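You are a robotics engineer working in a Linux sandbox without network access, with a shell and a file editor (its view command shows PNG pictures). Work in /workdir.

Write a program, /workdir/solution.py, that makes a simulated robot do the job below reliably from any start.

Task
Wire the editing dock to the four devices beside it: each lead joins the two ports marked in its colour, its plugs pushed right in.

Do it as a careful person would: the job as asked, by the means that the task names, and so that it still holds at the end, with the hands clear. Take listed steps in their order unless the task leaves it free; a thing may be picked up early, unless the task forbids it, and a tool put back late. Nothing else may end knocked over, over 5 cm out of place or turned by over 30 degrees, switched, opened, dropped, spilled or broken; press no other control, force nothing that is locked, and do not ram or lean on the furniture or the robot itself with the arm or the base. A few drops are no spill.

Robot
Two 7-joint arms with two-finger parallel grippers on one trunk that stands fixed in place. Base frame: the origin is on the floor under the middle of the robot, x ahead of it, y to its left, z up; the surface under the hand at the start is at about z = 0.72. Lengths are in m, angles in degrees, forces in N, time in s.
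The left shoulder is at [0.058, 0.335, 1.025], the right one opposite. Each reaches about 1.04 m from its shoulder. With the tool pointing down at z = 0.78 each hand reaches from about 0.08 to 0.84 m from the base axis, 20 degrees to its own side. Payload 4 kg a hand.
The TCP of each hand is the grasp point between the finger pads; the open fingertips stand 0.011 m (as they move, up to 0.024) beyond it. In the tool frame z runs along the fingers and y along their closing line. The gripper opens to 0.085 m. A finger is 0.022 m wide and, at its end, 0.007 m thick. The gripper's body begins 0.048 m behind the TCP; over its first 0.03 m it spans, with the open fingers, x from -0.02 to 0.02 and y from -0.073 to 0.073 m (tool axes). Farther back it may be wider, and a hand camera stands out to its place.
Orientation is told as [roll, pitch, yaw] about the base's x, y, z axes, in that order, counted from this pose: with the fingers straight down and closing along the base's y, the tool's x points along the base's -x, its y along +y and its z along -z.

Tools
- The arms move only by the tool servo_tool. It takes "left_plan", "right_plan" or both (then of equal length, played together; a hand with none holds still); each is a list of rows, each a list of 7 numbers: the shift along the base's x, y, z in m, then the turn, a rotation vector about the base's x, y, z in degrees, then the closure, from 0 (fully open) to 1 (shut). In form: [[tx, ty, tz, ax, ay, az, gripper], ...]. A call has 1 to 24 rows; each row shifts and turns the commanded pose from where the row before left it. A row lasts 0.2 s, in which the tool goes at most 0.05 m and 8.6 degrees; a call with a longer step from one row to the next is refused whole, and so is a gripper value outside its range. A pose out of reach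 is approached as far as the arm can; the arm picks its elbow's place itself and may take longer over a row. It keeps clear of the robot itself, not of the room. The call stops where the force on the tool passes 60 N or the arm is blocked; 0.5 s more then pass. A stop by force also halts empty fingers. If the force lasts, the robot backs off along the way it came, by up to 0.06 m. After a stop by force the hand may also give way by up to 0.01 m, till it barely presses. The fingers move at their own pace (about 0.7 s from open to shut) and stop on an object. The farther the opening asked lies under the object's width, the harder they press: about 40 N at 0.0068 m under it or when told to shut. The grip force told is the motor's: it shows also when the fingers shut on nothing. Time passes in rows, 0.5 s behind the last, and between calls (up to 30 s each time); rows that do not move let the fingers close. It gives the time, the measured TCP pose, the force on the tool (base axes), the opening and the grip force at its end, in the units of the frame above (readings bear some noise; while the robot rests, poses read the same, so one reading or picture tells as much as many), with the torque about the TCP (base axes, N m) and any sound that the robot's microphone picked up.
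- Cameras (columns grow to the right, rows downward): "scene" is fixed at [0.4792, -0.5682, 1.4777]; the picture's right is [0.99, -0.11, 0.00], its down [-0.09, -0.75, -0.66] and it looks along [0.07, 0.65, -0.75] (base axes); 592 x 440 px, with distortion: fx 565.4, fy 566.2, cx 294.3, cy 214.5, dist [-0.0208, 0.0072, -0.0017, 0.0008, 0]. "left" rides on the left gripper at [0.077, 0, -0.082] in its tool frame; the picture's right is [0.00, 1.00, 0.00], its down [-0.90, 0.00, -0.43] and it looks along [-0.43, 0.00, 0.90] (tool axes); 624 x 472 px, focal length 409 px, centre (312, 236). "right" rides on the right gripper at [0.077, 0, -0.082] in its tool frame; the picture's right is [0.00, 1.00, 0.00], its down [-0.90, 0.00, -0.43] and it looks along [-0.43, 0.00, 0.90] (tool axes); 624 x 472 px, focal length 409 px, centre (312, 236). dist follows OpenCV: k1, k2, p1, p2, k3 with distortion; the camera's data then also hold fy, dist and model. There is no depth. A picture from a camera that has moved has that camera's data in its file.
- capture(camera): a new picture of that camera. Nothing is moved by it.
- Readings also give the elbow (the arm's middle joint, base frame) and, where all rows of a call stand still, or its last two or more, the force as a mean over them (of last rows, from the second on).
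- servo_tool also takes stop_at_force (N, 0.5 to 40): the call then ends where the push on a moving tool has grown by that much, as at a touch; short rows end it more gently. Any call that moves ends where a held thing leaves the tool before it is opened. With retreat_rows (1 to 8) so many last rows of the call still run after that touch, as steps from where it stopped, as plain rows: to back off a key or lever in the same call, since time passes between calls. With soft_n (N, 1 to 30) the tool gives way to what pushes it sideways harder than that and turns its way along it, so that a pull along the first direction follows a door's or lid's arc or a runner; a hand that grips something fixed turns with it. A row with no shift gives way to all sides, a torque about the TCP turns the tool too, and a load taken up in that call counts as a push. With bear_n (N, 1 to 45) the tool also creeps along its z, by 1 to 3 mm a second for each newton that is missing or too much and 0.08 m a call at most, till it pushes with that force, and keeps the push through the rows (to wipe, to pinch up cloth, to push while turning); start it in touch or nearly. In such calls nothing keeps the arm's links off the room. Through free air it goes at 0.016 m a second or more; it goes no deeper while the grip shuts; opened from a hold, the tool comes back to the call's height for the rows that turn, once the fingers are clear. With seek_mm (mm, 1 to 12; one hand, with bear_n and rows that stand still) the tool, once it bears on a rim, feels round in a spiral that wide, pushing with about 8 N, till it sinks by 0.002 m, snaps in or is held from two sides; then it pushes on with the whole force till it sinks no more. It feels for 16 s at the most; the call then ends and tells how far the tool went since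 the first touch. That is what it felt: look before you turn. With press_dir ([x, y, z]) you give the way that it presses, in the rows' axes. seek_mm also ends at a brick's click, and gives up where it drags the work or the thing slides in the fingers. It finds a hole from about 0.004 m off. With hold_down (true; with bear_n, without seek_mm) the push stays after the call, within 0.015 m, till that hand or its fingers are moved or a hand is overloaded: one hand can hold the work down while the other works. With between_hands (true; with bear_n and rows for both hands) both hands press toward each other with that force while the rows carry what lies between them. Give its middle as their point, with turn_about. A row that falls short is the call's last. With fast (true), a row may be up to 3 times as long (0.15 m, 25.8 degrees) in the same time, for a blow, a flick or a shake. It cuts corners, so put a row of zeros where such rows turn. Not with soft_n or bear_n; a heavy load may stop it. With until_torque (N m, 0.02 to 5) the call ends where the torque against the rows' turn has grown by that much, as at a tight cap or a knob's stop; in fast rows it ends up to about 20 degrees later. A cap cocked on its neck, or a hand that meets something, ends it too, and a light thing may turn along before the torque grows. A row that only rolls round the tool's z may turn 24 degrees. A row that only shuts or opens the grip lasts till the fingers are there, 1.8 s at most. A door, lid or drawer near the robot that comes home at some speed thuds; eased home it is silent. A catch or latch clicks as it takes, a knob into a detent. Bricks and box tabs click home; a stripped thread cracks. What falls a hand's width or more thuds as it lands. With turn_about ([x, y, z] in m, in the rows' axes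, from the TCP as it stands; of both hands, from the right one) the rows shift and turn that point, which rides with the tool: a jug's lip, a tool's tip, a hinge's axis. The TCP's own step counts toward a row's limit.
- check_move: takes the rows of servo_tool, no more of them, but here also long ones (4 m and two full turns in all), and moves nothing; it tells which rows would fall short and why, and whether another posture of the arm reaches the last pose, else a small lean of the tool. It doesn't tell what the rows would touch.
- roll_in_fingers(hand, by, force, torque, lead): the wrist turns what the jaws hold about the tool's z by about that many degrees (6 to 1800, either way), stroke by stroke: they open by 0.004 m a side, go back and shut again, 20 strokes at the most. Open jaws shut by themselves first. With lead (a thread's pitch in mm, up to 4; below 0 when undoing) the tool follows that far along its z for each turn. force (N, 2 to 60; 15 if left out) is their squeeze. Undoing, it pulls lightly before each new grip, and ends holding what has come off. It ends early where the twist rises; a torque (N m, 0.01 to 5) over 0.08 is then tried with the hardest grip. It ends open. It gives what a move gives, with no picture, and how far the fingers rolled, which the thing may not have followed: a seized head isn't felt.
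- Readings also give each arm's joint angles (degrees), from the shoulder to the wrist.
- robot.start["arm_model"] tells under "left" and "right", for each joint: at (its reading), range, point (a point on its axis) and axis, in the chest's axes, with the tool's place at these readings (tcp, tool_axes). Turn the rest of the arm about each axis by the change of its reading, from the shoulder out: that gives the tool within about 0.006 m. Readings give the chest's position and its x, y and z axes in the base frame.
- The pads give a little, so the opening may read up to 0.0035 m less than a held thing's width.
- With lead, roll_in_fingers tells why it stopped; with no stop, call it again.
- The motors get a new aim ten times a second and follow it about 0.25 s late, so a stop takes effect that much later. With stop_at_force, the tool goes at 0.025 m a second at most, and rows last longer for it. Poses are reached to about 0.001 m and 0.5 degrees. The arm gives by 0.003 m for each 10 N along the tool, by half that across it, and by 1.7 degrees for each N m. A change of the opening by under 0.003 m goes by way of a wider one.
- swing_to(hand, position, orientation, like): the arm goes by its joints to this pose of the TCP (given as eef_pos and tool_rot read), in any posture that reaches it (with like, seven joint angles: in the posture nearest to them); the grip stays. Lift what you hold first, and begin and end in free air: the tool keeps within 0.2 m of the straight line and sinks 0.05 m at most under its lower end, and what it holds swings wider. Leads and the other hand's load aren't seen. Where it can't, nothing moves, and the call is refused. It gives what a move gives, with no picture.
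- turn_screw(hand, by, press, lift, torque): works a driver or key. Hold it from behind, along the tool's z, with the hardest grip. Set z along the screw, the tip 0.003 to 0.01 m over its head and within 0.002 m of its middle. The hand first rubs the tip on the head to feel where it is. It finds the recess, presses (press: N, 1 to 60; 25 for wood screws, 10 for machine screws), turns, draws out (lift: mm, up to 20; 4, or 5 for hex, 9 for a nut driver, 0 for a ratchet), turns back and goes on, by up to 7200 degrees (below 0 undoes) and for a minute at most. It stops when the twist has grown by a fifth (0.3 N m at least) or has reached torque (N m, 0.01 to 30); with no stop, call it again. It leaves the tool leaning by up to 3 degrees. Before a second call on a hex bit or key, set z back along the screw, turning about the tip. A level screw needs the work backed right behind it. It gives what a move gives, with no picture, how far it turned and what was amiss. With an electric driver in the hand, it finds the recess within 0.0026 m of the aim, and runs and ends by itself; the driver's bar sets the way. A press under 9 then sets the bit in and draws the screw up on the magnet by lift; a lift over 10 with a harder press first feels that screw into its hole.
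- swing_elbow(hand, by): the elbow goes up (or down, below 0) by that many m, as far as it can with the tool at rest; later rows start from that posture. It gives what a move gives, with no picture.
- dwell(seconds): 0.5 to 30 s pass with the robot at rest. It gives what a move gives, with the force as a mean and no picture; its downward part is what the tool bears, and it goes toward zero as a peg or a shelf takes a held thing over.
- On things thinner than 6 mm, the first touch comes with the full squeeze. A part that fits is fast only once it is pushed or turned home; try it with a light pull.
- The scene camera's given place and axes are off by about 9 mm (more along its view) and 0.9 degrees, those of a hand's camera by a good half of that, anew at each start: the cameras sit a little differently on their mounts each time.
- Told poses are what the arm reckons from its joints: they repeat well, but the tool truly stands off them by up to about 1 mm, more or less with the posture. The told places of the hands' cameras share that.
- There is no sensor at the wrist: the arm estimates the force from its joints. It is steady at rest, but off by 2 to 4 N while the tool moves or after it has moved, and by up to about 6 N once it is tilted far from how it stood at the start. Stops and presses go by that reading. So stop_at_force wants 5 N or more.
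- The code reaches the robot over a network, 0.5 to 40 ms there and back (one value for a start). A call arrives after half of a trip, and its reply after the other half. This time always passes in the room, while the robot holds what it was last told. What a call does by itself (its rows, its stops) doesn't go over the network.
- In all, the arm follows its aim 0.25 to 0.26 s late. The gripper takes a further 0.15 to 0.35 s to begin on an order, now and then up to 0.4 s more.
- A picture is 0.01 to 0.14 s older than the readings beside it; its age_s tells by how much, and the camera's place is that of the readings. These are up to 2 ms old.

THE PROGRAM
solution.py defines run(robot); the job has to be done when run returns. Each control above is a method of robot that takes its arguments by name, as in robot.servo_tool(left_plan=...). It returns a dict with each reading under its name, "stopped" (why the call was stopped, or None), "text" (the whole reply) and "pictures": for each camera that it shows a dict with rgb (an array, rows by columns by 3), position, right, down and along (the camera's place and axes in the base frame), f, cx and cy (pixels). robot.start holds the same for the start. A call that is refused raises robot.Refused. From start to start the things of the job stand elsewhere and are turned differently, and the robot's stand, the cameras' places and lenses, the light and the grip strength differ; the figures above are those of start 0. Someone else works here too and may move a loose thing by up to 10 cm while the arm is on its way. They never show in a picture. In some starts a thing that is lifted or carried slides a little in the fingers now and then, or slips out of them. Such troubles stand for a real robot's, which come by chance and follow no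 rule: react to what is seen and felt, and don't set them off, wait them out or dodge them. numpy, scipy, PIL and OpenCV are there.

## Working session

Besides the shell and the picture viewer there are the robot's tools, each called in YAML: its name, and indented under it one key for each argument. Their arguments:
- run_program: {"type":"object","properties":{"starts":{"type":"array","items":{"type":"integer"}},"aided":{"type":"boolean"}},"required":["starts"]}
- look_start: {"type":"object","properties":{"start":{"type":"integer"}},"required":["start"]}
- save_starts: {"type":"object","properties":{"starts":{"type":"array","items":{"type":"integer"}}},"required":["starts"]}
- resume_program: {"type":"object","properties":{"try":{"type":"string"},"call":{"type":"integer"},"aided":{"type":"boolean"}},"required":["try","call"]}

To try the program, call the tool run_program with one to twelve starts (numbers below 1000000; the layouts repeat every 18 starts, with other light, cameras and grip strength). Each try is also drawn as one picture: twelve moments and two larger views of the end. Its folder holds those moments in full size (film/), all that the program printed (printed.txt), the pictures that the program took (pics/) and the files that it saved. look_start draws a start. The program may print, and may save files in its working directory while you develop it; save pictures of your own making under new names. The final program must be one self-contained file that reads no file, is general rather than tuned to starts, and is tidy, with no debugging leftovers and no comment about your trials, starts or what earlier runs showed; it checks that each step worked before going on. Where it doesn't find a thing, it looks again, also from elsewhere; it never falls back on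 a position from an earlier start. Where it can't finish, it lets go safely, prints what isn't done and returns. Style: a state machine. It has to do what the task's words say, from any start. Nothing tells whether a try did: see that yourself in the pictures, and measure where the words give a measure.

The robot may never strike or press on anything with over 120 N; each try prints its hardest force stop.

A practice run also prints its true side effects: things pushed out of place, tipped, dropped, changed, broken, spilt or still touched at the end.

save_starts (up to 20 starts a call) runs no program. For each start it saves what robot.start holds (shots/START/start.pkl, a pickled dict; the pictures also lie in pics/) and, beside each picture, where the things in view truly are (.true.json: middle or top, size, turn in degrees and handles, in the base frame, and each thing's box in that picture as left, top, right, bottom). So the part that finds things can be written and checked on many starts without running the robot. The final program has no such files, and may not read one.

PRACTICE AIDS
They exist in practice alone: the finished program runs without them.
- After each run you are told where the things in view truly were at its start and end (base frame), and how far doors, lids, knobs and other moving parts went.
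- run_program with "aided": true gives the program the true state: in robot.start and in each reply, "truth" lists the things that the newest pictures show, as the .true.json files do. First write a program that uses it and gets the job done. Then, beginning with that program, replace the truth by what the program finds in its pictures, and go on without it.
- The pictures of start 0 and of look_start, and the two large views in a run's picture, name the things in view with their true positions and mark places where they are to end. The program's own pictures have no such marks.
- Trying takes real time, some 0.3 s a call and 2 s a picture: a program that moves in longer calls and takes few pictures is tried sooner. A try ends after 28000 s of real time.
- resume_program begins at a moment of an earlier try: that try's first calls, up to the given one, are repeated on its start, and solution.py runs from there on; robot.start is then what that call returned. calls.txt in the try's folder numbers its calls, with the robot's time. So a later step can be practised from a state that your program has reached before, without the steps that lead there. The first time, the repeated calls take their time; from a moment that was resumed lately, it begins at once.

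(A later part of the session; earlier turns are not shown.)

View /workdir/view/sheet0.png

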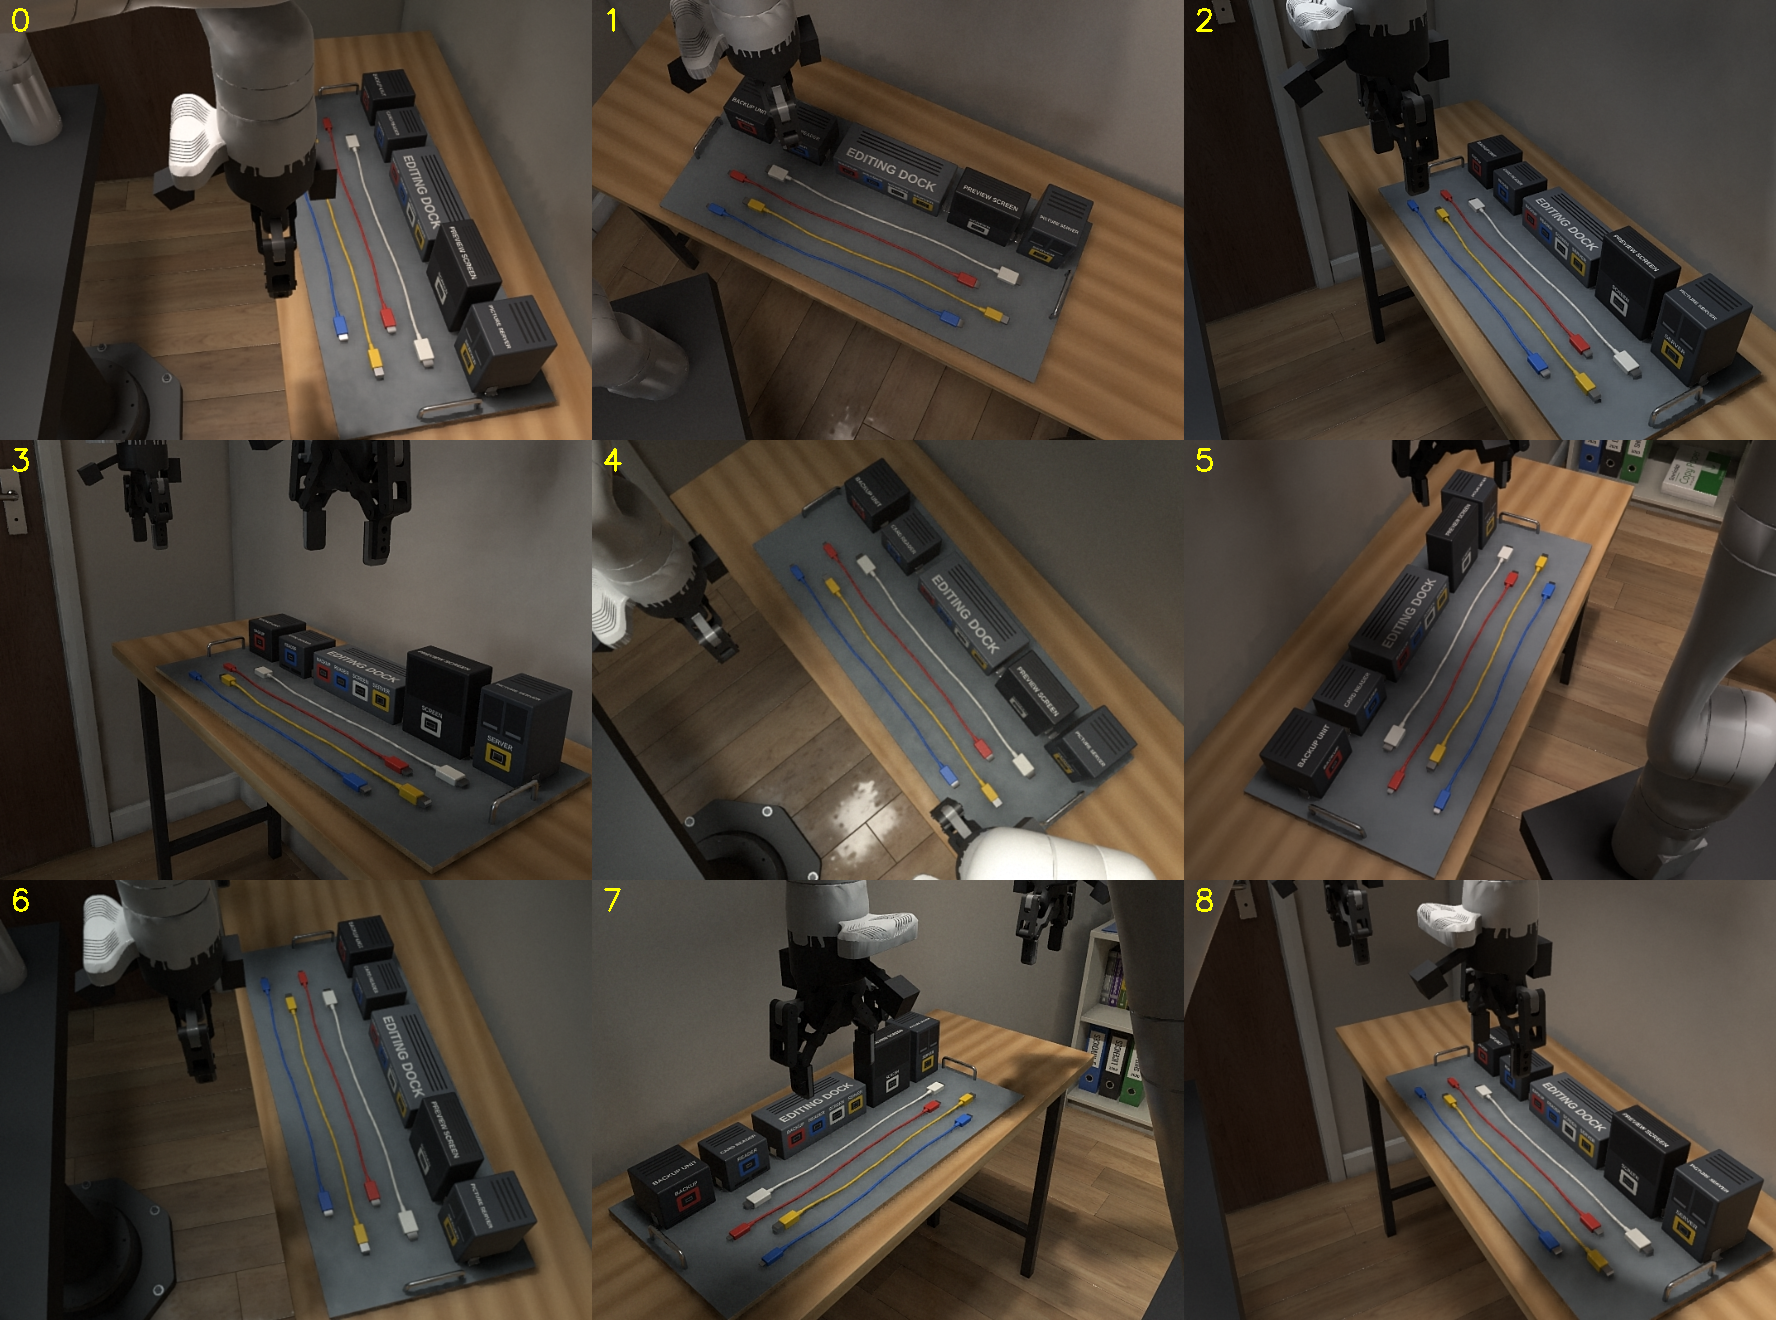

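View /workdir/view/sheet1.png

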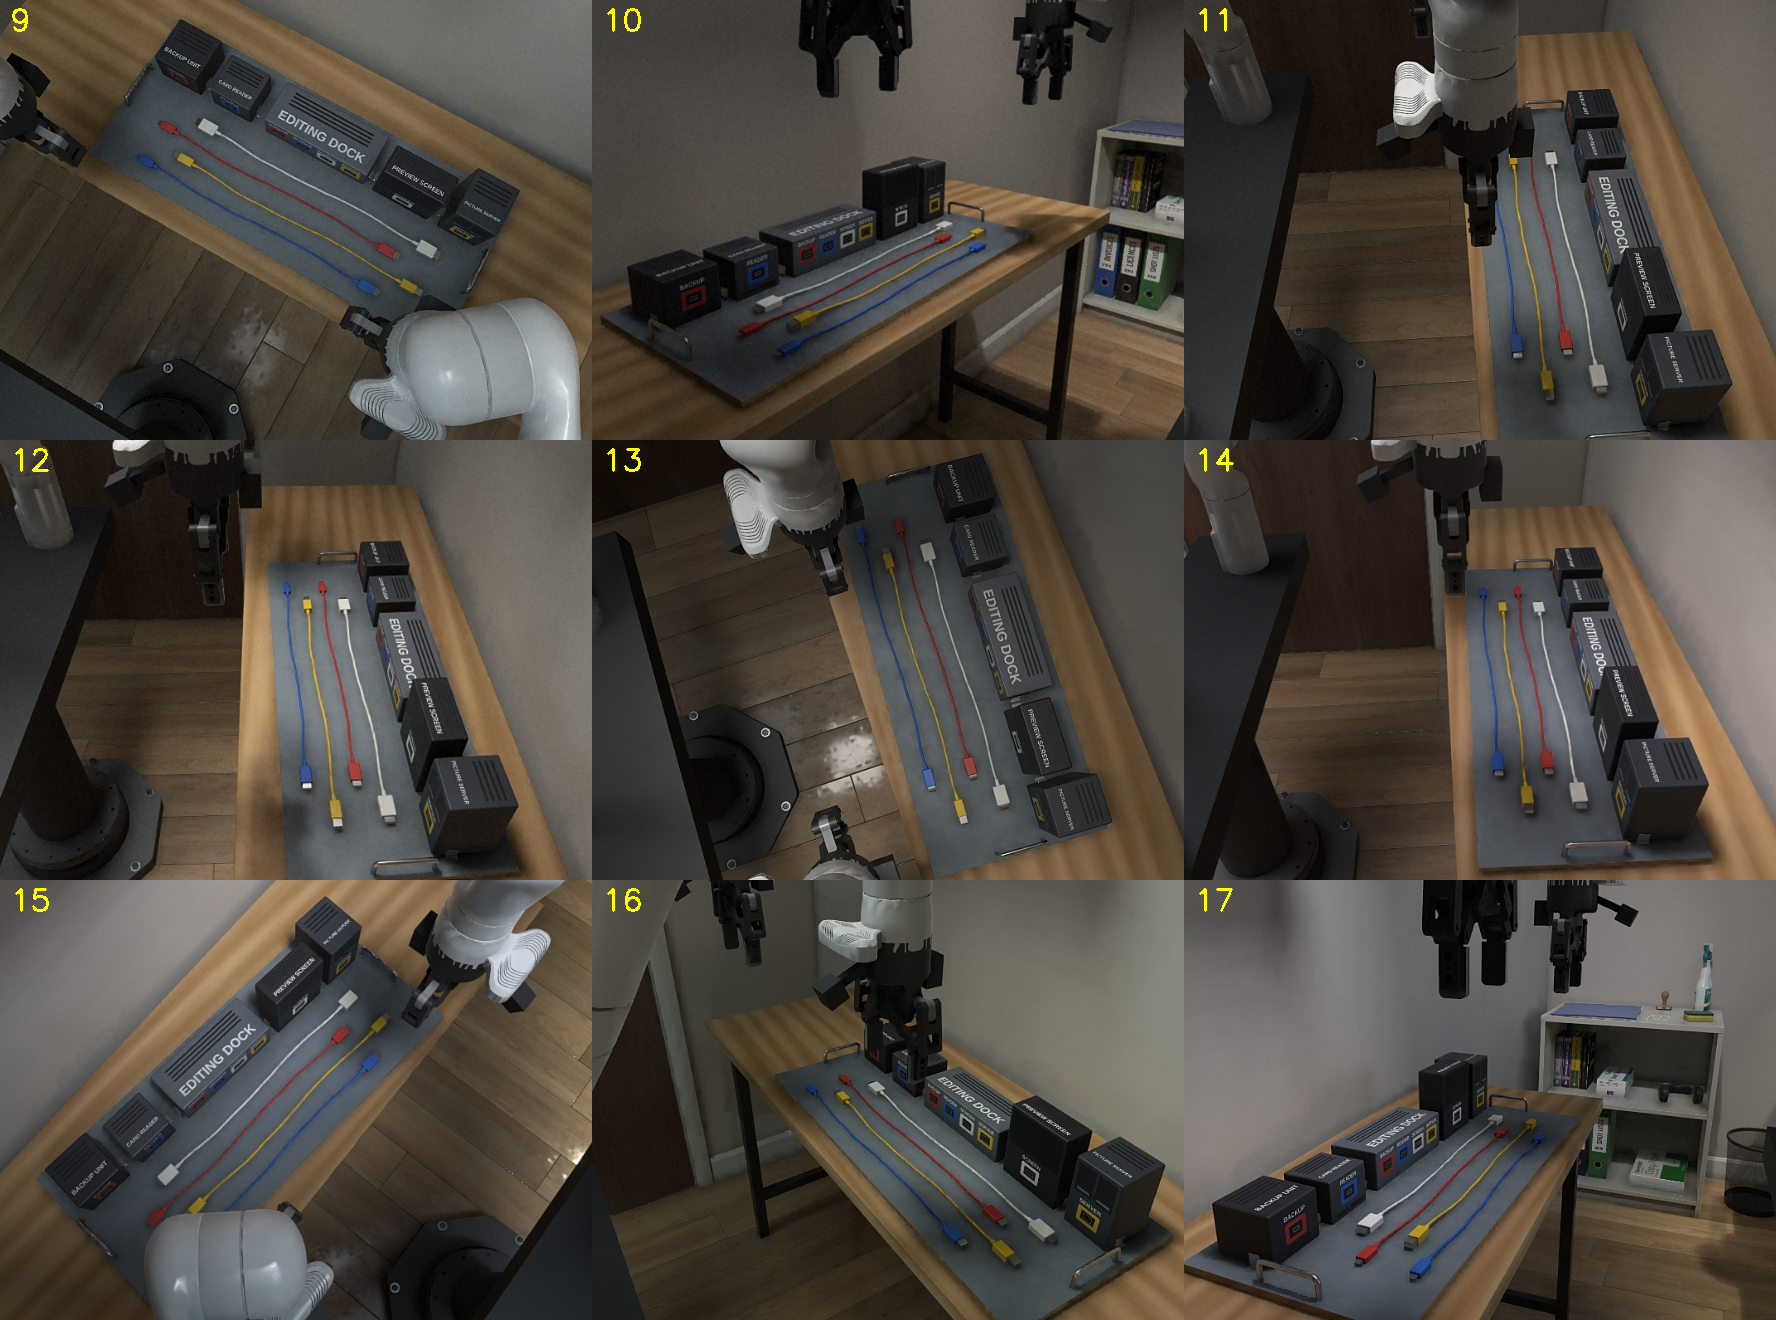

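```bash
cd /workdir; cat > dev/lib0.py <<'E'
import numpy as np, pickle, json
from scipy.spatial.transform import Rotation as Rot
R0=np.diag([-1.,1.,-1.])
def rot_of(rpy): return Rot.from_euler('xyz',rpy,degrees=True).as_matrix()@R0
def ori(yaw,tilt): return Rot.from_euler('z',yaw,degrees=True).as_matrix()@Rot.from_euler('y',-tilt,degrees=True).as_matrix()@R0
class H:
    def __init__(s,robot):
        s.r=robot; s.last=robot.start; s.g={'left':0.,'right':0.}; s.n=0
    def pose(s,h): return np.array(s.last[h+'_eef_pos']),rot_of(s.last[h+'_tool_rot'])
    def move(s,h,p,R=None,g=None,step=0.045,**kw):
        p0,Ra=s.pose(h)
        if R is None: R=Ra
        if g is not None: s.g[h]=g
        d=np.array(p)-p0; rv=Rot.from_matrix(R@Ra.T).as_rotvec(degrees=True)
        n=int(max(1,np.ceil(np.linalg.norm(d)/step),np.ceil(np.linalg.norm(rv)/8)))
        rows=[[*map(float,d/n),*map(float,rv/n),s.g[h]]]*n
        while rows:
            s.last=s.r.servo_tool(**{h+'_plan':rows[:24]},**kw); rows=rows[24:]
        print(h,np.round(p,4),'->',s.last[h+'_eef_pos'],s.last[h+'_tool_rot'],s.last[h+'_wrist_force'],s.last['stopped'],list(s.last.get('pictures',{})))
        return s.last
    def cap(s,c,name=None):
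        r=s.r.capture(camera=c); pic=r['pictures'][c]
        s.n+=1
        pickle.dump(r,open(f'cap_{s.n:03d}_{name or c}.pkl','wb'))
        return r
E
cat dev/lib0.py > solution.py; cat >> solution.py <<'E'
def run(robot):
    h=H(robot)
    print(robot.start.keys())
    print(robot.start.get('truth'))
    T=robot.start['truth']
    T=T['things'] if isinstance(T,dict) else T
    b=[t for t in T if t['name']=='dock board'][0]
    yaw=b['yaw']+90; a=np.radians(yaw)
    ex=np.array([np.cos(a),np.sin(a),0]); ey=np.array([-ex[1],ex[0],0]); c=np.array([*b['centre'][:2],0.731])
    def P(x,y,z): return c+x*ex+y*ey+[0,0,z]
    for y in (0.0,0.15,0.27):
        h.move('left',P(-0.03,y,0.15),ori(yaw,20))
        h.move('left',P(-0.0,y,0.05),ori(yaw,25)); r=h.cap('left')
        h.move('left',P(-0.03,y,0.15),ori(yaw,20))
    print(r['text'])
    print(h.last['text'])
    h.move('left',P(-0.08,0.22,0.06),ori(yaw,0)); r=h.cap('left')
    h.move('left',P(-0.08,0.32,0.06),ori(yaw-90,15)); r=h.cap('left')
    h.cap('scene')
    h.move('left',P(-0.08,0.3,0.25),ori(yaw,0))
    for y in (-0.05,-0.15,-0.27):
        h.move('right',P(-0.03,y,0.15),ori(yaw,20))
        h.move('right',P(-0.0,y,0.05),ori(yaw,25)); r=h.cap('right')
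        h.cap('scene')
        h.move('right',P(-0.03,y,0.15),ori(yaw,20))
    h.move('right',P(-0.08,-0.22,0.06),ori(yaw,0)); r=h.cap('right')
    h.move('right',P(-0.08,-0.25,0.06),ori(yaw+90,15)); r=h.cap('right')
    h.cap('scene')
    h.move('right',P(-0.08,-0.3,0.25),ori(yaw,0))
E
```

```text
(no output)
```

run_program:
  starts: [0]
  aided: true

```text
start 0: the program ran to its end; ended at 39 s after 39 calls; force stops 0; side effects: none; picture: runs/003_start0/film.png
truly, at the start (base frame, m): red lead middle [0.64, 0.059, 0.733]; red plug middle [0.652, -0.162, 0.736], turned -177.0 degrees; red plug middle [0.628, 0.277, 0.735], turned 3.0 degrees; blue lead middle [0.568, 0.055, 0.733]; blue plug middle [0.58, -0.165, 0.736], turned -177.0 degrees; blue plug middle [0.556, 0.273, 0.735], turned 3.0 degrees; white lead middle [0.679, 0.0, 0.734]; white plug middle [0.667, 0.218, 0.736], turned 3.0 degrees; white plug middle [0.691, -0.219, 0.736], turned -177.0 degrees; yellow lead middle [0.607, -0.004, 0.734]; yellow plug middle [0.595, 0.218, 0.737], turned 3.0 degrees; yellow plug middle [0.62, -0.226, 0.737], turned -177.0 degrees; dock board middle [0.684, 0.03, 0.788], turned -87.0 degrees
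truly, at the end (base frame, m): red lead middle [0.64, 0.059, 0.733]; red plug middle [0.652, -0.162, 0.736], turned -177.0 degrees; red plug middle [0.628, 0.277, 0.735], turned 3.0 degrees; blue lead middle [0.568, 0.055, 0.733]; blue plug middle [0.58, -0.165, 0.736], turned -177.0 degrees; blue plug middle [0.556, 0.273, 0.735], turned 3.0 degrees; white lead middle [0.679, 0.0, 0.734]; white plug middle [0.667, 0.218, 0.736], turned 3.0 degrees; white plug middle [0.691, -0.219, 0.736], turned -177.0 degrees; yellow lead middle [0.607, -0.004, 0.734]; yellow plug middle [0.595, 0.218, 0.737], turned 3.0 degrees; yellow plug middle [0.62, -0.226, 0.737], turned -177.0 degrees; dock board middle [0.684, 0.03, 0.788], turned -87.0 degrees
left [0.6699 0.2996 0.781 ] -> [0.6711, 0.3001, 0.7813] [0.2, -24.8, 3.4] [2.5, -0.1, -0.4] None []
left [0.6399 0.2981 0.881 ] -> [0.6387, 0.298, 0.8806] [0.1, -20.4, 2.9] [1.8, -0.5, -0.5] None []
taken
time: 14.3
left_eef_pos: [0.6387, 0.298, 0.8806]
left_tool_rot: [0.1, -20.4, 2.9]
left_wrist_force: [1.8, -0.5, -0.5]
left_moment: [0.2, 0.28, 0.07]
left_grip_width: 0.0852
left_grasp_force: 0.0
left_joint angles: [-26.3, 45.3, -52.2, 95.4, 59.3, 46.2, 126.6]
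left_elbow: [0.3211, 0.468, 1.3252]
right_eef_pos: [0.4899, -0.2356, 1.0377]
right_tool_rot: [0.0, 0.0, -0.1]
right_wrist_force: [0.5, 1.3, 1.3]
right_moment: [-0.13, 0.12, 0.09]
right_grip_width: 0.0852
right_grasp_force: 0.1
right_joint angles: [-22.7, 27.9, -55.3, 84.0, 23.0, 80.1, 146.5]
right_elbow: [0.2341, -0.412, 1.399]
left joints allow a turn about the tool's z of: [50.0, -360.0]
chest position: [0.0, 0.0001, 1.0248]
chest axes: [[1.0, 0.0, 0.0], [0.0, 1.0, -0.0001], [0.0, 0.0001, 1.0]]
left [0.5926 0.2455 0.791 ] -> [0.5926, 0.2448, 0.791] [0.1, 0.1, 2.9] [1.8, -0.6, 0.7] None []
left [0.5874 0.3454 0.791 ] -> [0.5902, 0.3039, 0.7906] [-3.1, -8.7, -48.5] [0.3, -0.4, -0.7] None []
left [0.5884 0.3254 0.981 ] -> [0.5879, 0.3247, 0.9814] [-0.1, 0.1, 3.1] [0.8, -0.1, -0.5] None []
right [ 0.6567 -0.0215  0.881 ] -> [0.6562, -0.0214, 0.881] [0.0, -20.1, 3.3] [0.7, 1.7, 0.2] None []
right [ 0.6866 -0.0199  0.781 ] -> [0.6867, -0.0196, 0.781] [0.1, -24.9, 2.6] [0.7, 1.6, 0.7] None []
right [ 0.6567 -0.0215  0.881 ] -> [0.6565, -0.0217, 0.8815] [0.1, -20.2, 3.1] [0.6, 2.0, 0.3] None []
right [ 0.6619 -0.1214  0.881 ] -> [0.6617, -0.1209, 0.8809] [0.1, -19.9, 3.2] [0.3, 1.6, 0.4] None []
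right [ 0.6919 -0.1198  0.781 ] -> [0.6917, -0.1198, 0.7809] [0.0, -25.0, 2.7] [0.7, 2.3, 0.5] None []
right [ 0.6619 -0.1214  0.881 ] -> [0.6623, -0.1222, 0.8812] [-0.1, -20.1, 3.1] [0.6, 0.8, -0.7] None []
right [ 0.6682 -0.2412  0.881 ] -> [0.6679, -0.2407, 0.8806] [0.1, -20.0, 3.1] [0.0, 2.0, 0.2] None []
right [ 0.6981 -0.2396  0.781 ] -> [0.6994, -0.2392, 0.7808] [-0.2, -25.0, 3.0] [0.9, 1.2, 0.6] None []
right [ 0.6682 -0.2412  0.881 ] -> [0.6683, -0.2419, 0.8804] [0.2, -20.0, 2.8] [0.3, 2.4, -0.4] None []
right [ 0.6156 -0.1939  0.791 ] -> [0.6145, -0.1944, 0.7912] [-0.1, 0.1, 2.9] [0.3, 1.1, 0.0] None []
right [ 0.6172 -0.2238  0.791 ] -> [0.6166, -0.2106, 0.7913] [2.9, -8.3, 53.0] [0.2, 0.9, 1.5] None []
right [ 0.6198 -0.2738  0.981 ] -> [0.6199, -0.2729, 0.9821] [0.0, 0.0, 2.7] [1.5, -0.1, 1.0] None []
```

```bash
cd /workdir; ls runs/003_start0 runs/003_start0/pics; head -c 2500 runs/003_start0/printed.txt; cat runs/003_start0/calls.txt | head -20; python3 -c "
import cv2,glob,numpy as np
fs=sorted(glob.glob('runs/003_start0/pics/*.png')); print(fs)
fs=[f for f in fs if 'scene' not in f and '000_' not in f]
ims=[cv2.imread(f) for f in fs]
while len(ims)%3: ims.append(ims[0]*0)
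cv2.imwrite('view/a.png',np.vstack([np.hstack(ims[i:i+3]) for i in range(0,len(ims),3)]))
"
```

```text
runs/003_start0:
calls.txt
cap_001_left.pkl
cap_002_left.pkl
cap_003_left.pkl
cap_004_left.pkl
cap_005_left.pkl
cap_006_scene.pkl
cap_007_right.pkl
cap_008_scene.pkl
cap_009_right.pkl
cap_010_scene.pkl
cap_011_right.pkl
cap_012_scene.pkl
cap_013_right.pkl
cap_014_right.pkl
cap_015_scene.pkl
film
film.png
pics
printed.txt
solution.py

runs/003_start0/pics:
000_left.json
000_left.png
000_right.json
000_right.png
000_scene.json
000_scene.png
003_left.json
003_left.png
008_left.json
008_left.png
013_left.json
013_left.png
016_left.json
016_left.png
019_left.json
019_left.png
020_scene.json
020_scene.png
025_right.json
025_right.png
026_scene.json
026_scene.png
030_right.json
030_right.png
031_scene.json
031_scene.png
035_right.json
035_right.png
036_scene.json
036_scene.png
039_right.json
039_right.png
042_right.json
042_right.png
043_scene.json
043_scene.png
dict_keys(['stopped', 'text', 'time', 'left_eef_pos', 'left_tool_rot', 'left_wrist_force', 'left_moment', 'left_grip_width', 'left_grasp_force', 'left_joint angles', 'left_elbow', 'right_eef_pos', 'right_tool_rot', 'right_wrist_force', 'right_moment', 'right_grip_width', 'right_grasp_force', 'right_joint angles', 'right_elbow', 'chest position', 'chest axes', 'truth', 'pictures', 'arm_model'])
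[{'name': 'red lead', 'centre': [0.64, 0.059, 0.733], 'corners': [[0.651, -0.139, 0.736], [0.651, -0.139, 0.736], [0.629, 0.256, 0.735], [0.629, 0.256, 0.735]], 'top_z': 0.736}, {'name': 'red plug', 'centre': [0.652, -0.162, 0.736], 'size': [0.017, 0.01, 0.049], 'yaw': -177.0, 'tilt': 90, 'foot_top_z': [0.731, 0.741]}, {'name': 'red plug', 'centre': [0.628, 0.277, 0.735], 'size': [0.014, 0.009, 0.044], 'yaw': 3.0, 'tilt': 90, 'foot_top_z': [0.731, 0.74]}, {'name': 'blue lead', 'centre': [0.568, 0.055, 0.733], 'corners': [[0.579, -0.143, 0.736], [0.579, -0.143, 0.736], [0.557, 0.252, 0.735], [0.557, 0.252, 0.735]], 'top_z': 0.736}, {'name': 'blue plug', 'centre': [0.58, -0.165, 0.736], 'size': [0.017, 0.01, 0.049], 'yaw': -177.0, 'tilt': 90, 'foot_top_z': [0.731, 0.741]}, {'name': 'blue plug', 'centre': [0.556, 0.273, 0.735], 'size': [0.014, 0.009, 0.044], 'yaw': 3.0, 'tilt': 90, 'foot_top_z': [0.731, 0.74]}, {'name': 'white lead', 'centre': [0.679, 0.0, 0.734], 'corners': [[0.69, -0.195, 0.736], [0.69, -0.195, 0.736], [0.669, 0.194, 0.736], [0.669, 0.194, 0.736]], 'top_z': 0.736}, {'name': 'white plug', 'centre': [0.667, 0.218, 0.736], 'size': [0.021, 0.011, 0.051], 'yaw': 3.0, 'tilt': 90, 'foot_top_z': [0.731, 0.742]}, {'name': 'white plug', 'centre': [0.691, -0.219, 0.736], 'size': [0.021, 0.011, 0.051], 'yaw': -177.0, 'tilt': 90, 'foot_top_z': [0.731, 0.742]}, {'name': 'yellow lead', 'centre': [0.607, -0.004, 0.734], 'corners': [[0.618, -0.203, 0.737], [0.618, -0.203, 0.737], [0.597, 0.194, 0.737], [0.597, 0.194, 0.737]], 'top_z': 0.737}, {'name': 'yellow plug', 'centre': [0.595, 0.218, 0.737], 'size': [0.015, 0.013, 0.051], 'yaw': 3.0, 'tilt': 90, 'foot_top_z': [0.731, 0.744]}, {'name': 'yellow plug', 'centre': [0.62, -0.226, 0.737], 'size': [0.015, 0.013, 0.051], 'yaw':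 -177.0, 'tilt': 90, 'foot_top_z': [0.731, 0.744]}, {'name': 'dock board', 'centre': [0.684, 0.03, 0.788], 'size': [0.7, 0.3, 0.136], 'yaw': -87.0, 'tilt': 0, 'foot_top_z': [0.72, 0.856]}]
left [0.654  0.0284 0.881 ] -> [0.6542, 0.0291, 0.8811] [0.0, -20.0, 3.2] [1.3, -0.8, 0.4] None []
left [0.681 2.7 s servo_tool
2 4.5 s servo_tool
3 4.5 s capture
4 5.7 s servo_tool
5 7.7 s servo_tool
6 9.6 s servo_tool
7 9.6 s capture
8 10.8 s servo_tool
9 11.9 s servo_tool
10 13.2 s servo_tool
11 13.2 s capture
12 14.3 s servo_tool
13 15.5 s servo_tool
14 15.5 s capture
15 18.1 s servo_tool
16 18.1 s capture
17 18.2 s capture
18 20.1 s servo_tool
19 22.1 s servo_tool
20 23.2 s servo_tool
['runs/003_start0/pics/000_left.png', 'runs/003_start0/pics/000_right.png', 'runs/003_start0/pics/000_scene.png', 'runs/003_start0/pics/003_left.png', 'runs/003_start0/pics/008_left.png', 'runs/003_start0/pics/013_left.png', 'runs/003_start0/pics/016_left.png', 'runs/003_start0/pics/019_left.png', 'runs/003_start0/pics/020_scene.png', 'runs/003_start0/pics/025_right.png', 'runs/003_start0/pics/026_scene.png', 'runs/003_start0/pics/030_right.png', 'runs/003_start0/pics/031_scene.png', 'runs/003_start0/pics/035_right.png', 'runs/003_start0/pics/036_scene.png', 'runs/003_start0/pics/039_right.png', 'runs/003_start0/pics/042_right.png', 'runs/003_start0/pics/043_scene.png']
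```

View /workdir/view/a.png

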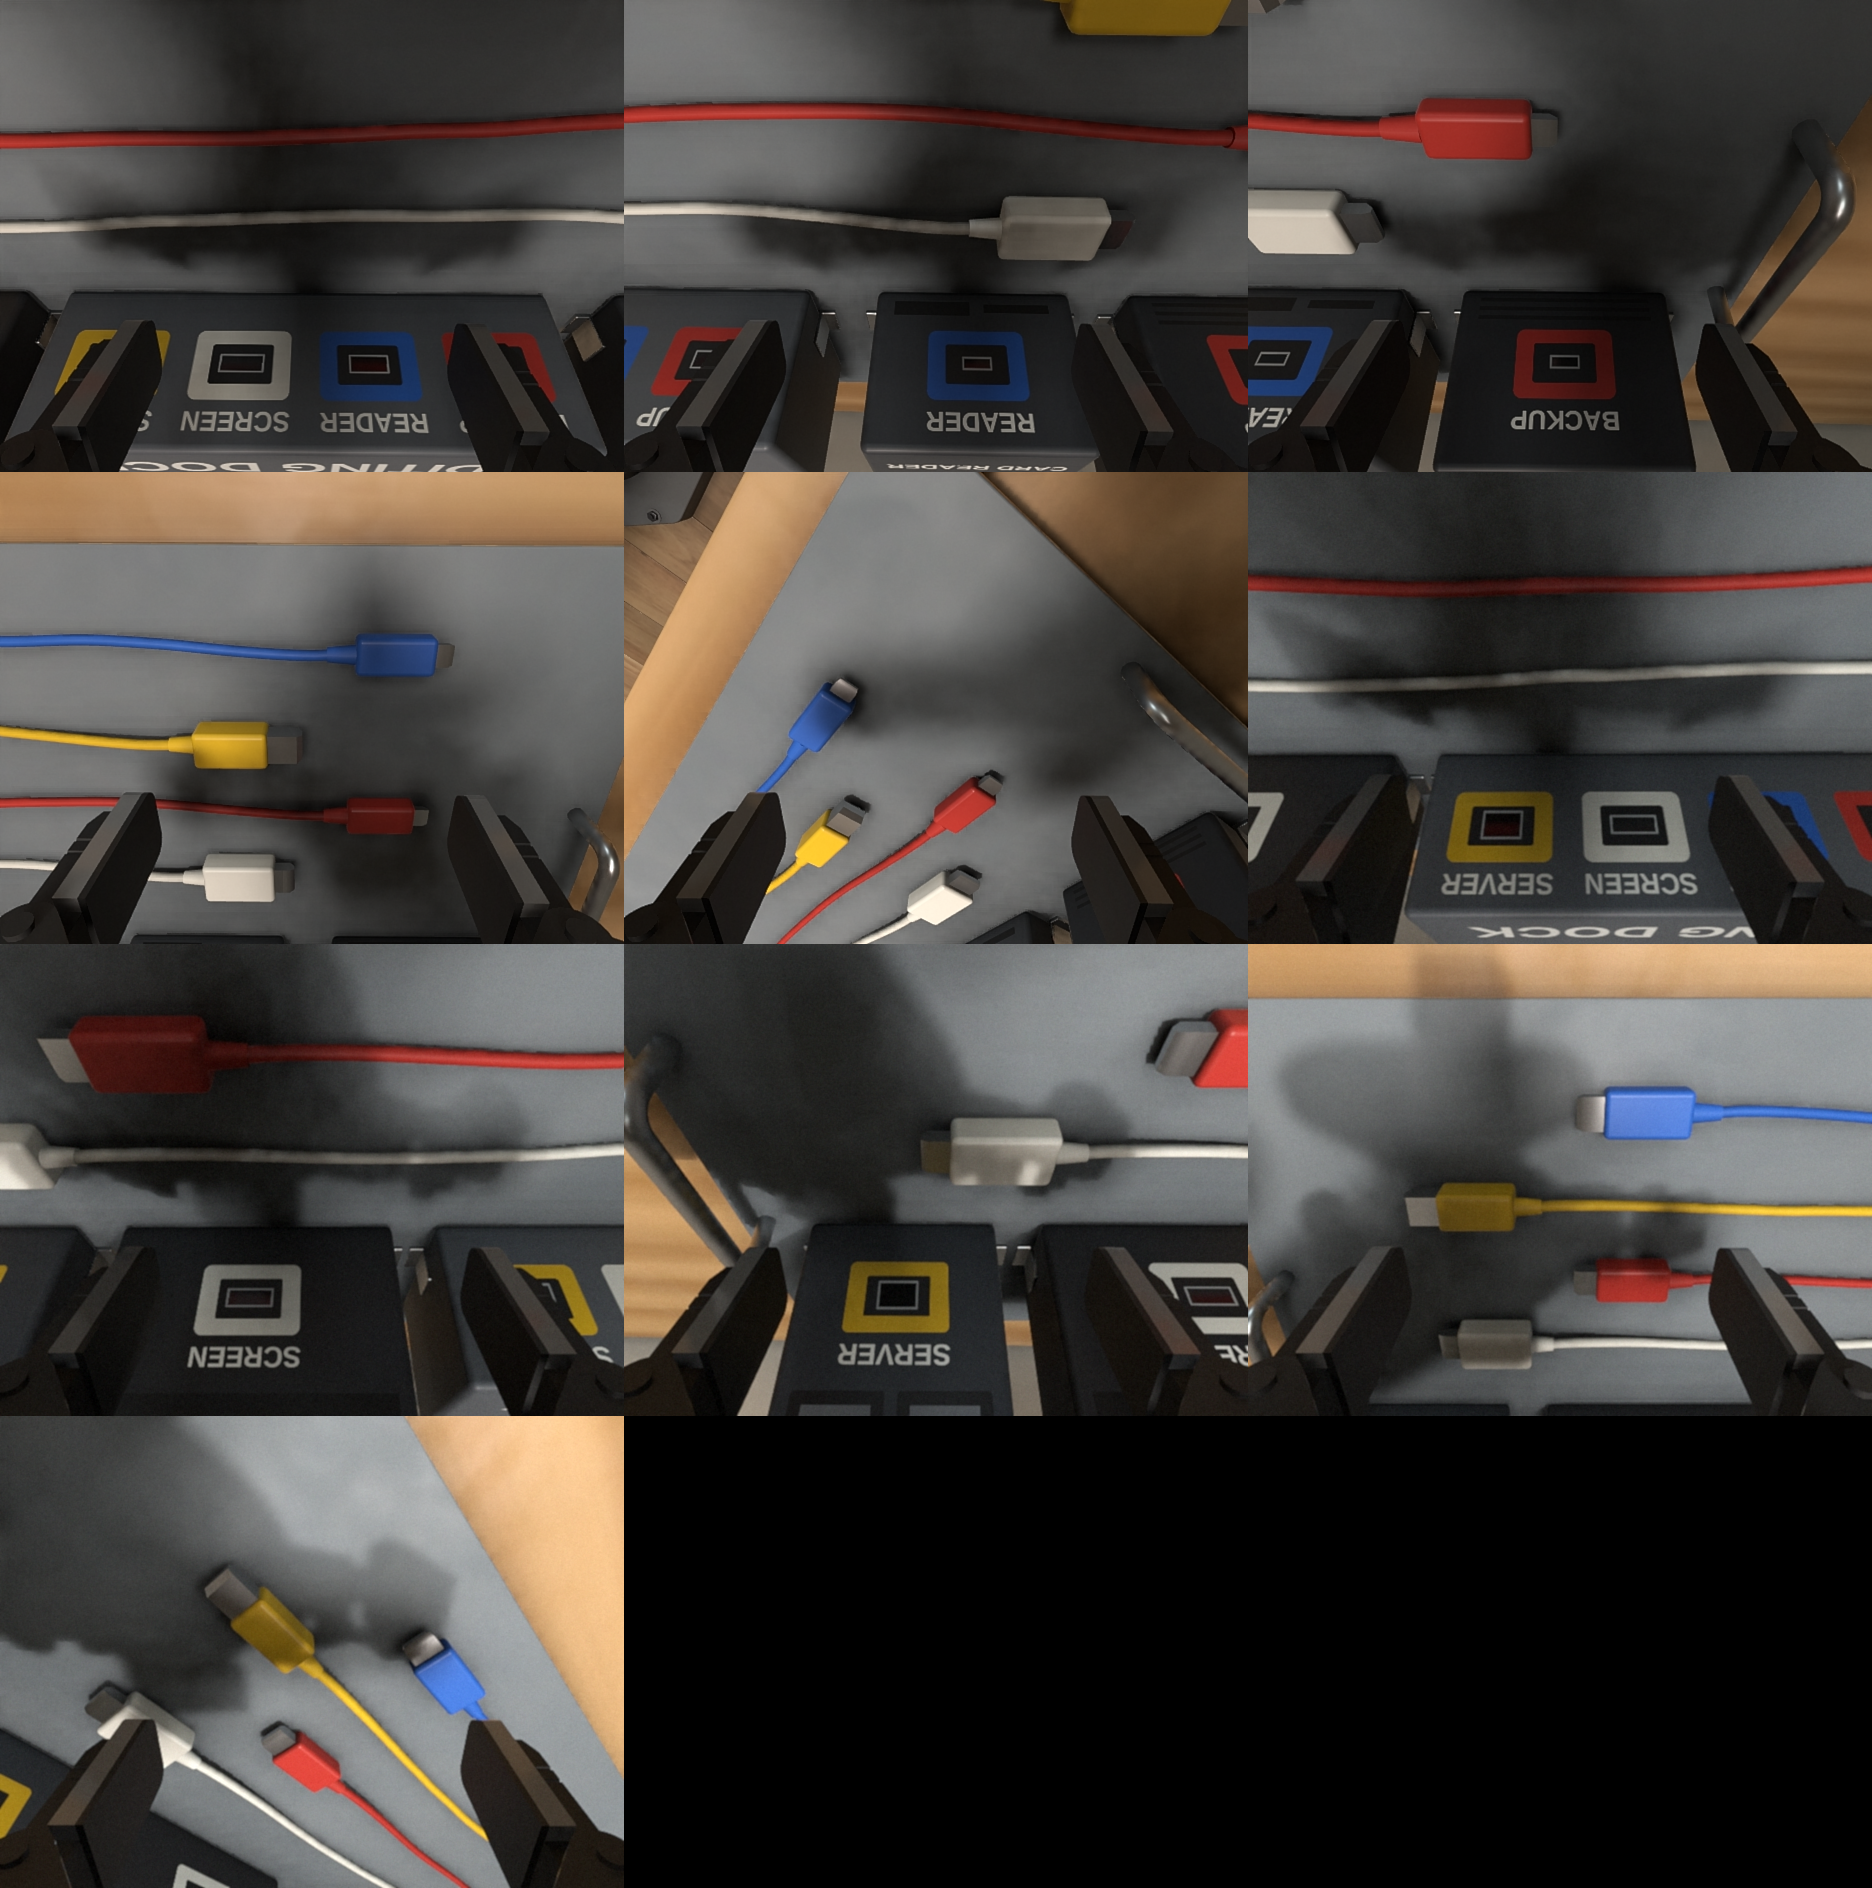

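```bash
cd /workdir; cat > dev/t1.py <<'E'
import sys; sys.path.insert(0,'dev')
from lib0 import *
import glob,cv2
np.set_printoptions(precision=4,suppress=True)
for f in sorted(glob.glob('runs/003_start0/cap*.pkl')):
    r=pickle.load(open(f,'rb'))
    c=list(r['pictures'])[0]
    if c=='scene': continue
    p=r['pictures'][c]
    print(f,[k for k in r if k!='pictures'], {k:v for k,v in p.items() if k!='rgb'})
E
python3 dev/t1.py | cut -c1-500; grep -n "\->" runs/003_start0/printed.txt | head -20
python3 -c "
import cv2,numpy as np
def crop(f,x,y,w,h,s): 
    im=cv2.imread('runs/003_start0/pics/'+f)[y:y+h,x:x+w]
    im=np.clip((im/255.)**0.6*255,0,255).astype('uint8')
    return cv2.resize(im,None,fx=s,fy=s,interpolation=cv2.INTER_CUBIC)
a=[crop('003_left.png',170,310,140,100,5),crop('003_left.png',300,310,140,100,5),crop('008_left.png',285,310,140,100,5),crop('013_left.png',245,310,140,100,5),crop('025_right.png',185,305,140,100,5),crop('035_right.png',200,305,140,100,5)]
cv2.imwrite('view/a.png',np.vstack([np.hstack(a[i:i+2]) for i in (0,2,4)]))
"
```

```text
runs/003_start0/cap_001_left.pkl ['stopped', 'text', 'taken', 'truth'] {'position': array([0.5797, 0.0258, 0.8209]), 'right': array([-0.0502,  0.9988, -0.0003]), 'down': array([0.6332, 0.032 , 0.7734]), 'along': array([ 0.7724,  0.0388, -0.634 ]), 'f': 409.1, 'cx': 312.0, 'cy': 236.0, 'age_s': 0.025}
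runs/003_start0/cap_002_left.pkl ['stopped', 'text', 'taken', 'truth'] {'position': array([0.5725, 0.1754, 0.8216]), 'right': array([-0.0576,  0.9983, -0.005 ]), 'down': array([0.6361, 0.0406, 0.7705]), 'along': array([ 0.7695,  0.0411, -0.6374]), 'f': 409.1, 'cx': 312.0, 'cy': 236.0, 'age_s': 0.032}
runs/003_start0/cap_003_left.pkl ['stopped', 'text', 'taken', 'truth'] {'position': array([0.5668, 0.2944, 0.8218]), 'right': array([-0.0612,  0.9982,  0.0013]), 'down': array([0.6372, 0.038 , 0.7699]), 'along': array([ 0.7683,  0.048 , -0.6382]), 'f': 409.1, 'cx': 312.0, 'cy': 236.0, 'age_s': 0.037}
runs/003_start0/cap_004_left.pkl ['stopped', 'text', 'taken', 'truth'] {'position': array([0.5156, 0.2414, 0.8712]), 'right': array([-0.0515,  0.9987,  0.0006]), 'down': array([0.9019, 0.0462, 0.4293]), 'along': array([ 0.4288,  0.0227, -0.9031]), 'f': 409.1, 'cx': 312.0, 'cy': 236.0, 'age_s': 0.038}
runs/003_start0/cap_005_left.pkl ['stopped', 'text', 'taken', 'truth'] {'position': array([0.5346, 0.3736, 0.8583]), 'right': array([ 0.7522,  0.6566, -0.0539]), 'down': array([ 0.5662, -0.6025,  0.5626]), 'along': array([ 0.3369, -0.4537, -0.825 ]), 'f': 409.1, 'cx': 312.0, 'cy': 236.0, 'age_s': 0.021}
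runs/003_start0/cap_007_right.pkl ['stopped', 'text', 'taken', 'truth'] {'position': array([ 0.5826, -0.024 ,  0.8241]), 'right': array([-0.0475,  0.9989, -0.0005]), 'down': array([0.6368, 0.0306, 0.7704]), 'along': array([ 0.7695,  0.0363, -0.6375]), 'f': 409.1, 'cx': 312.0, 'cy': 236.0, 'age_s': 0.039}
runs/003_start0/cap_009_right.pkl ['stopped', 'text', 'taken', 'truth'] {'position': array([ 0.5873, -0.124 ,  0.8237]), 'right': array([-0.048 ,  0.9989, -0.0021]), 'down': array([0.6354, 0.0322, 0.7716]), 'along': array([ 0.7708,  0.0357, -0.6361]), 'f': 409.1, 'cx': 312.0, 'cy': 236.0, 'age_s': 0.046}
runs/003_start0/cap_011_right.pkl ['stopped', 'text', 'taken', 'truth'] {'position': array([ 0.5952, -0.2438,  0.8237]), 'right': array([-0.0527,  0.9986, -0.0046]), 'down': array([0.6347, 0.037 , 0.772 ]), 'along': array([ 0.7711,  0.0378, -0.6356]), 'f': 409.1, 'cx': 312.0, 'cy': 236.0, 'age_s': 0.022}
runs/003_start0/cap_013_right.pkl ['stopped', 'text', 'taken', 'truth'] {'position': array([ 0.5375, -0.1974,  0.8743]), 'right': array([-0.0523,  0.9986, -0.0029]), 'down': array([0.9017, 0.0484, 0.4297]), 'along': array([ 0.4292,  0.0199, -0.903 ]), 'f': 409.1, 'cx': 312.0, 'cy': 236.0, 'age_s': 0.037}
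runs/003_start0/cap_014_right.pkl ['stopped', 'text', 'taken', 'truth'] {'position': array([ 0.5666, -0.2827,  0.8626]), 'right': array([-0.8028,  0.5943,  0.0492]), 'down': array([0.5167, 0.652 , 0.5549]), 'along': array([ 0.2977,  0.4709, -0.8305]), 'f': 409.1, 'cx': 312.0, 'cy': 236.0, 'age_s': 0.042}
3:left [0.654  0.0284 0.881 ] -> [0.6542, 0.0291, 0.8811] [0.0, -20.0, 3.2] [1.3, -0.8, 0.4] None []
4:left [0.684 0.03  0.781] -> [0.6841, 0.0302, 0.781] [0.1, -25.1, 2.8] [0.3, 1.4, -0.1] None []
5:left [0.654  0.0284 0.881 ] -> [0.6543, 0.0279, 0.8806] [-0.2, -20.1, 2.9] [1.8, -0.2, 0.1] None []
6:left [0.6462 0.1782 0.881 ] -> [0.6457, 0.1781, 0.8812] [0.1, -19.8, 3.0] [-0.6, -0.8, 0.1] None []
7:left [0.6761 0.1798 0.781 ] -> [0.6764, 0.18, 0.7813] [-0.2, -24.9, 3.3] [1.4, 1.7, 0.9] None []
8:left [0.6462 0.1782 0.881 ] -> [0.646, 0.1783, 0.8811] [0.1, -20.3, 2.8] [2.2, 0.3, 0.7] None []
9:left [0.6399 0.2981 0.881 ] -> [0.6397, 0.298, 0.8807] [-0.3, -19.8, 2.9] [1.5, -1.1, 0.7] None []
10:left [0.6699 0.2996 0.781 ] -> [0.6711, 0.3001, 0.7813] [0.2, -24.8, 3.4] [2.5, -0.1, -0.4] None []
11:left [0.6399 0.2981 0.881 ] -> [0.6387, 0.298, 0.8806] [0.1, -20.4, 2.9] [1.8, -0.5, -0.5] None []
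33:left [0.5926 0.2455 0.791 ] -> [0.5926, 0.2448, 0.791] [0.1, 0.1, 2.9] [1.8, -0.6, 0.7] None []
34:left [0.5874 0.3454 0.791 ] -> [0.5902, 0.3039, 0.7906] [-3.1, -8.7, -48.5] [0.3, -0.4, -0.7] None []
35:left [0.5884 0.3254 0.981 ] -> [0.5879, 0.3247, 0.9814] [-0.1, 0.1, 3.1] [0.8, -0.1, -0.5] None []
36:right [ 0.6567 -0.0215  0.881 ] -> [0.6562, -0.0214, 0.881] [0.0, -20.1, 3.3] [0.7, 1.7, 0.2] None []
37:right [ 0.6866 -0.0199  0.781 ] -> [0.6867, -0.0196, 0.781] [0.1, -24.9, 2.6] [0.7, 1.6, 0.7] None []
38:right [ 0.6567 -0.0215  0.881 ] -> [0.6565, -0.0217, 0.8815] [0.1, -20.2, 3.1] [0.6, 2.0, 0.3] None []
39:right [ 0.6619 -0.1214  0.881 ] -> [0.6617, -0.1209, 0.8809] [0.1, -19.9, 3.2] [0.3, 1.6, 0.4] None []
40:right [ 0.6919 -0.1198  0.781 ] -> [0.6917, -0.1198, 0.7809] [0.0, -25.0, 2.7] [0.7, 2.3, 0.5] None []
41:right [ 0.6619 -0.1214  0.881 ] -> [0.6623, -0.1222, 0.8812] [-0.1, -20.1, 3.1] [0.6, 0.8, -0.7] None []
42:right [ 0.6682 -0.2412  0.881 ] -> [0.6679, -0.2407, 0.8806] [0.1, -20.0, 3.1] [0.0, 2.0, 0.2] None []
43:right [ 0.6981 -0.2396  0.781 ] -> [0.6994, -0.2392, 0.7808] [-0.2, -25.0, 3.0] [0.9, 1.2, 0.6] None []
```

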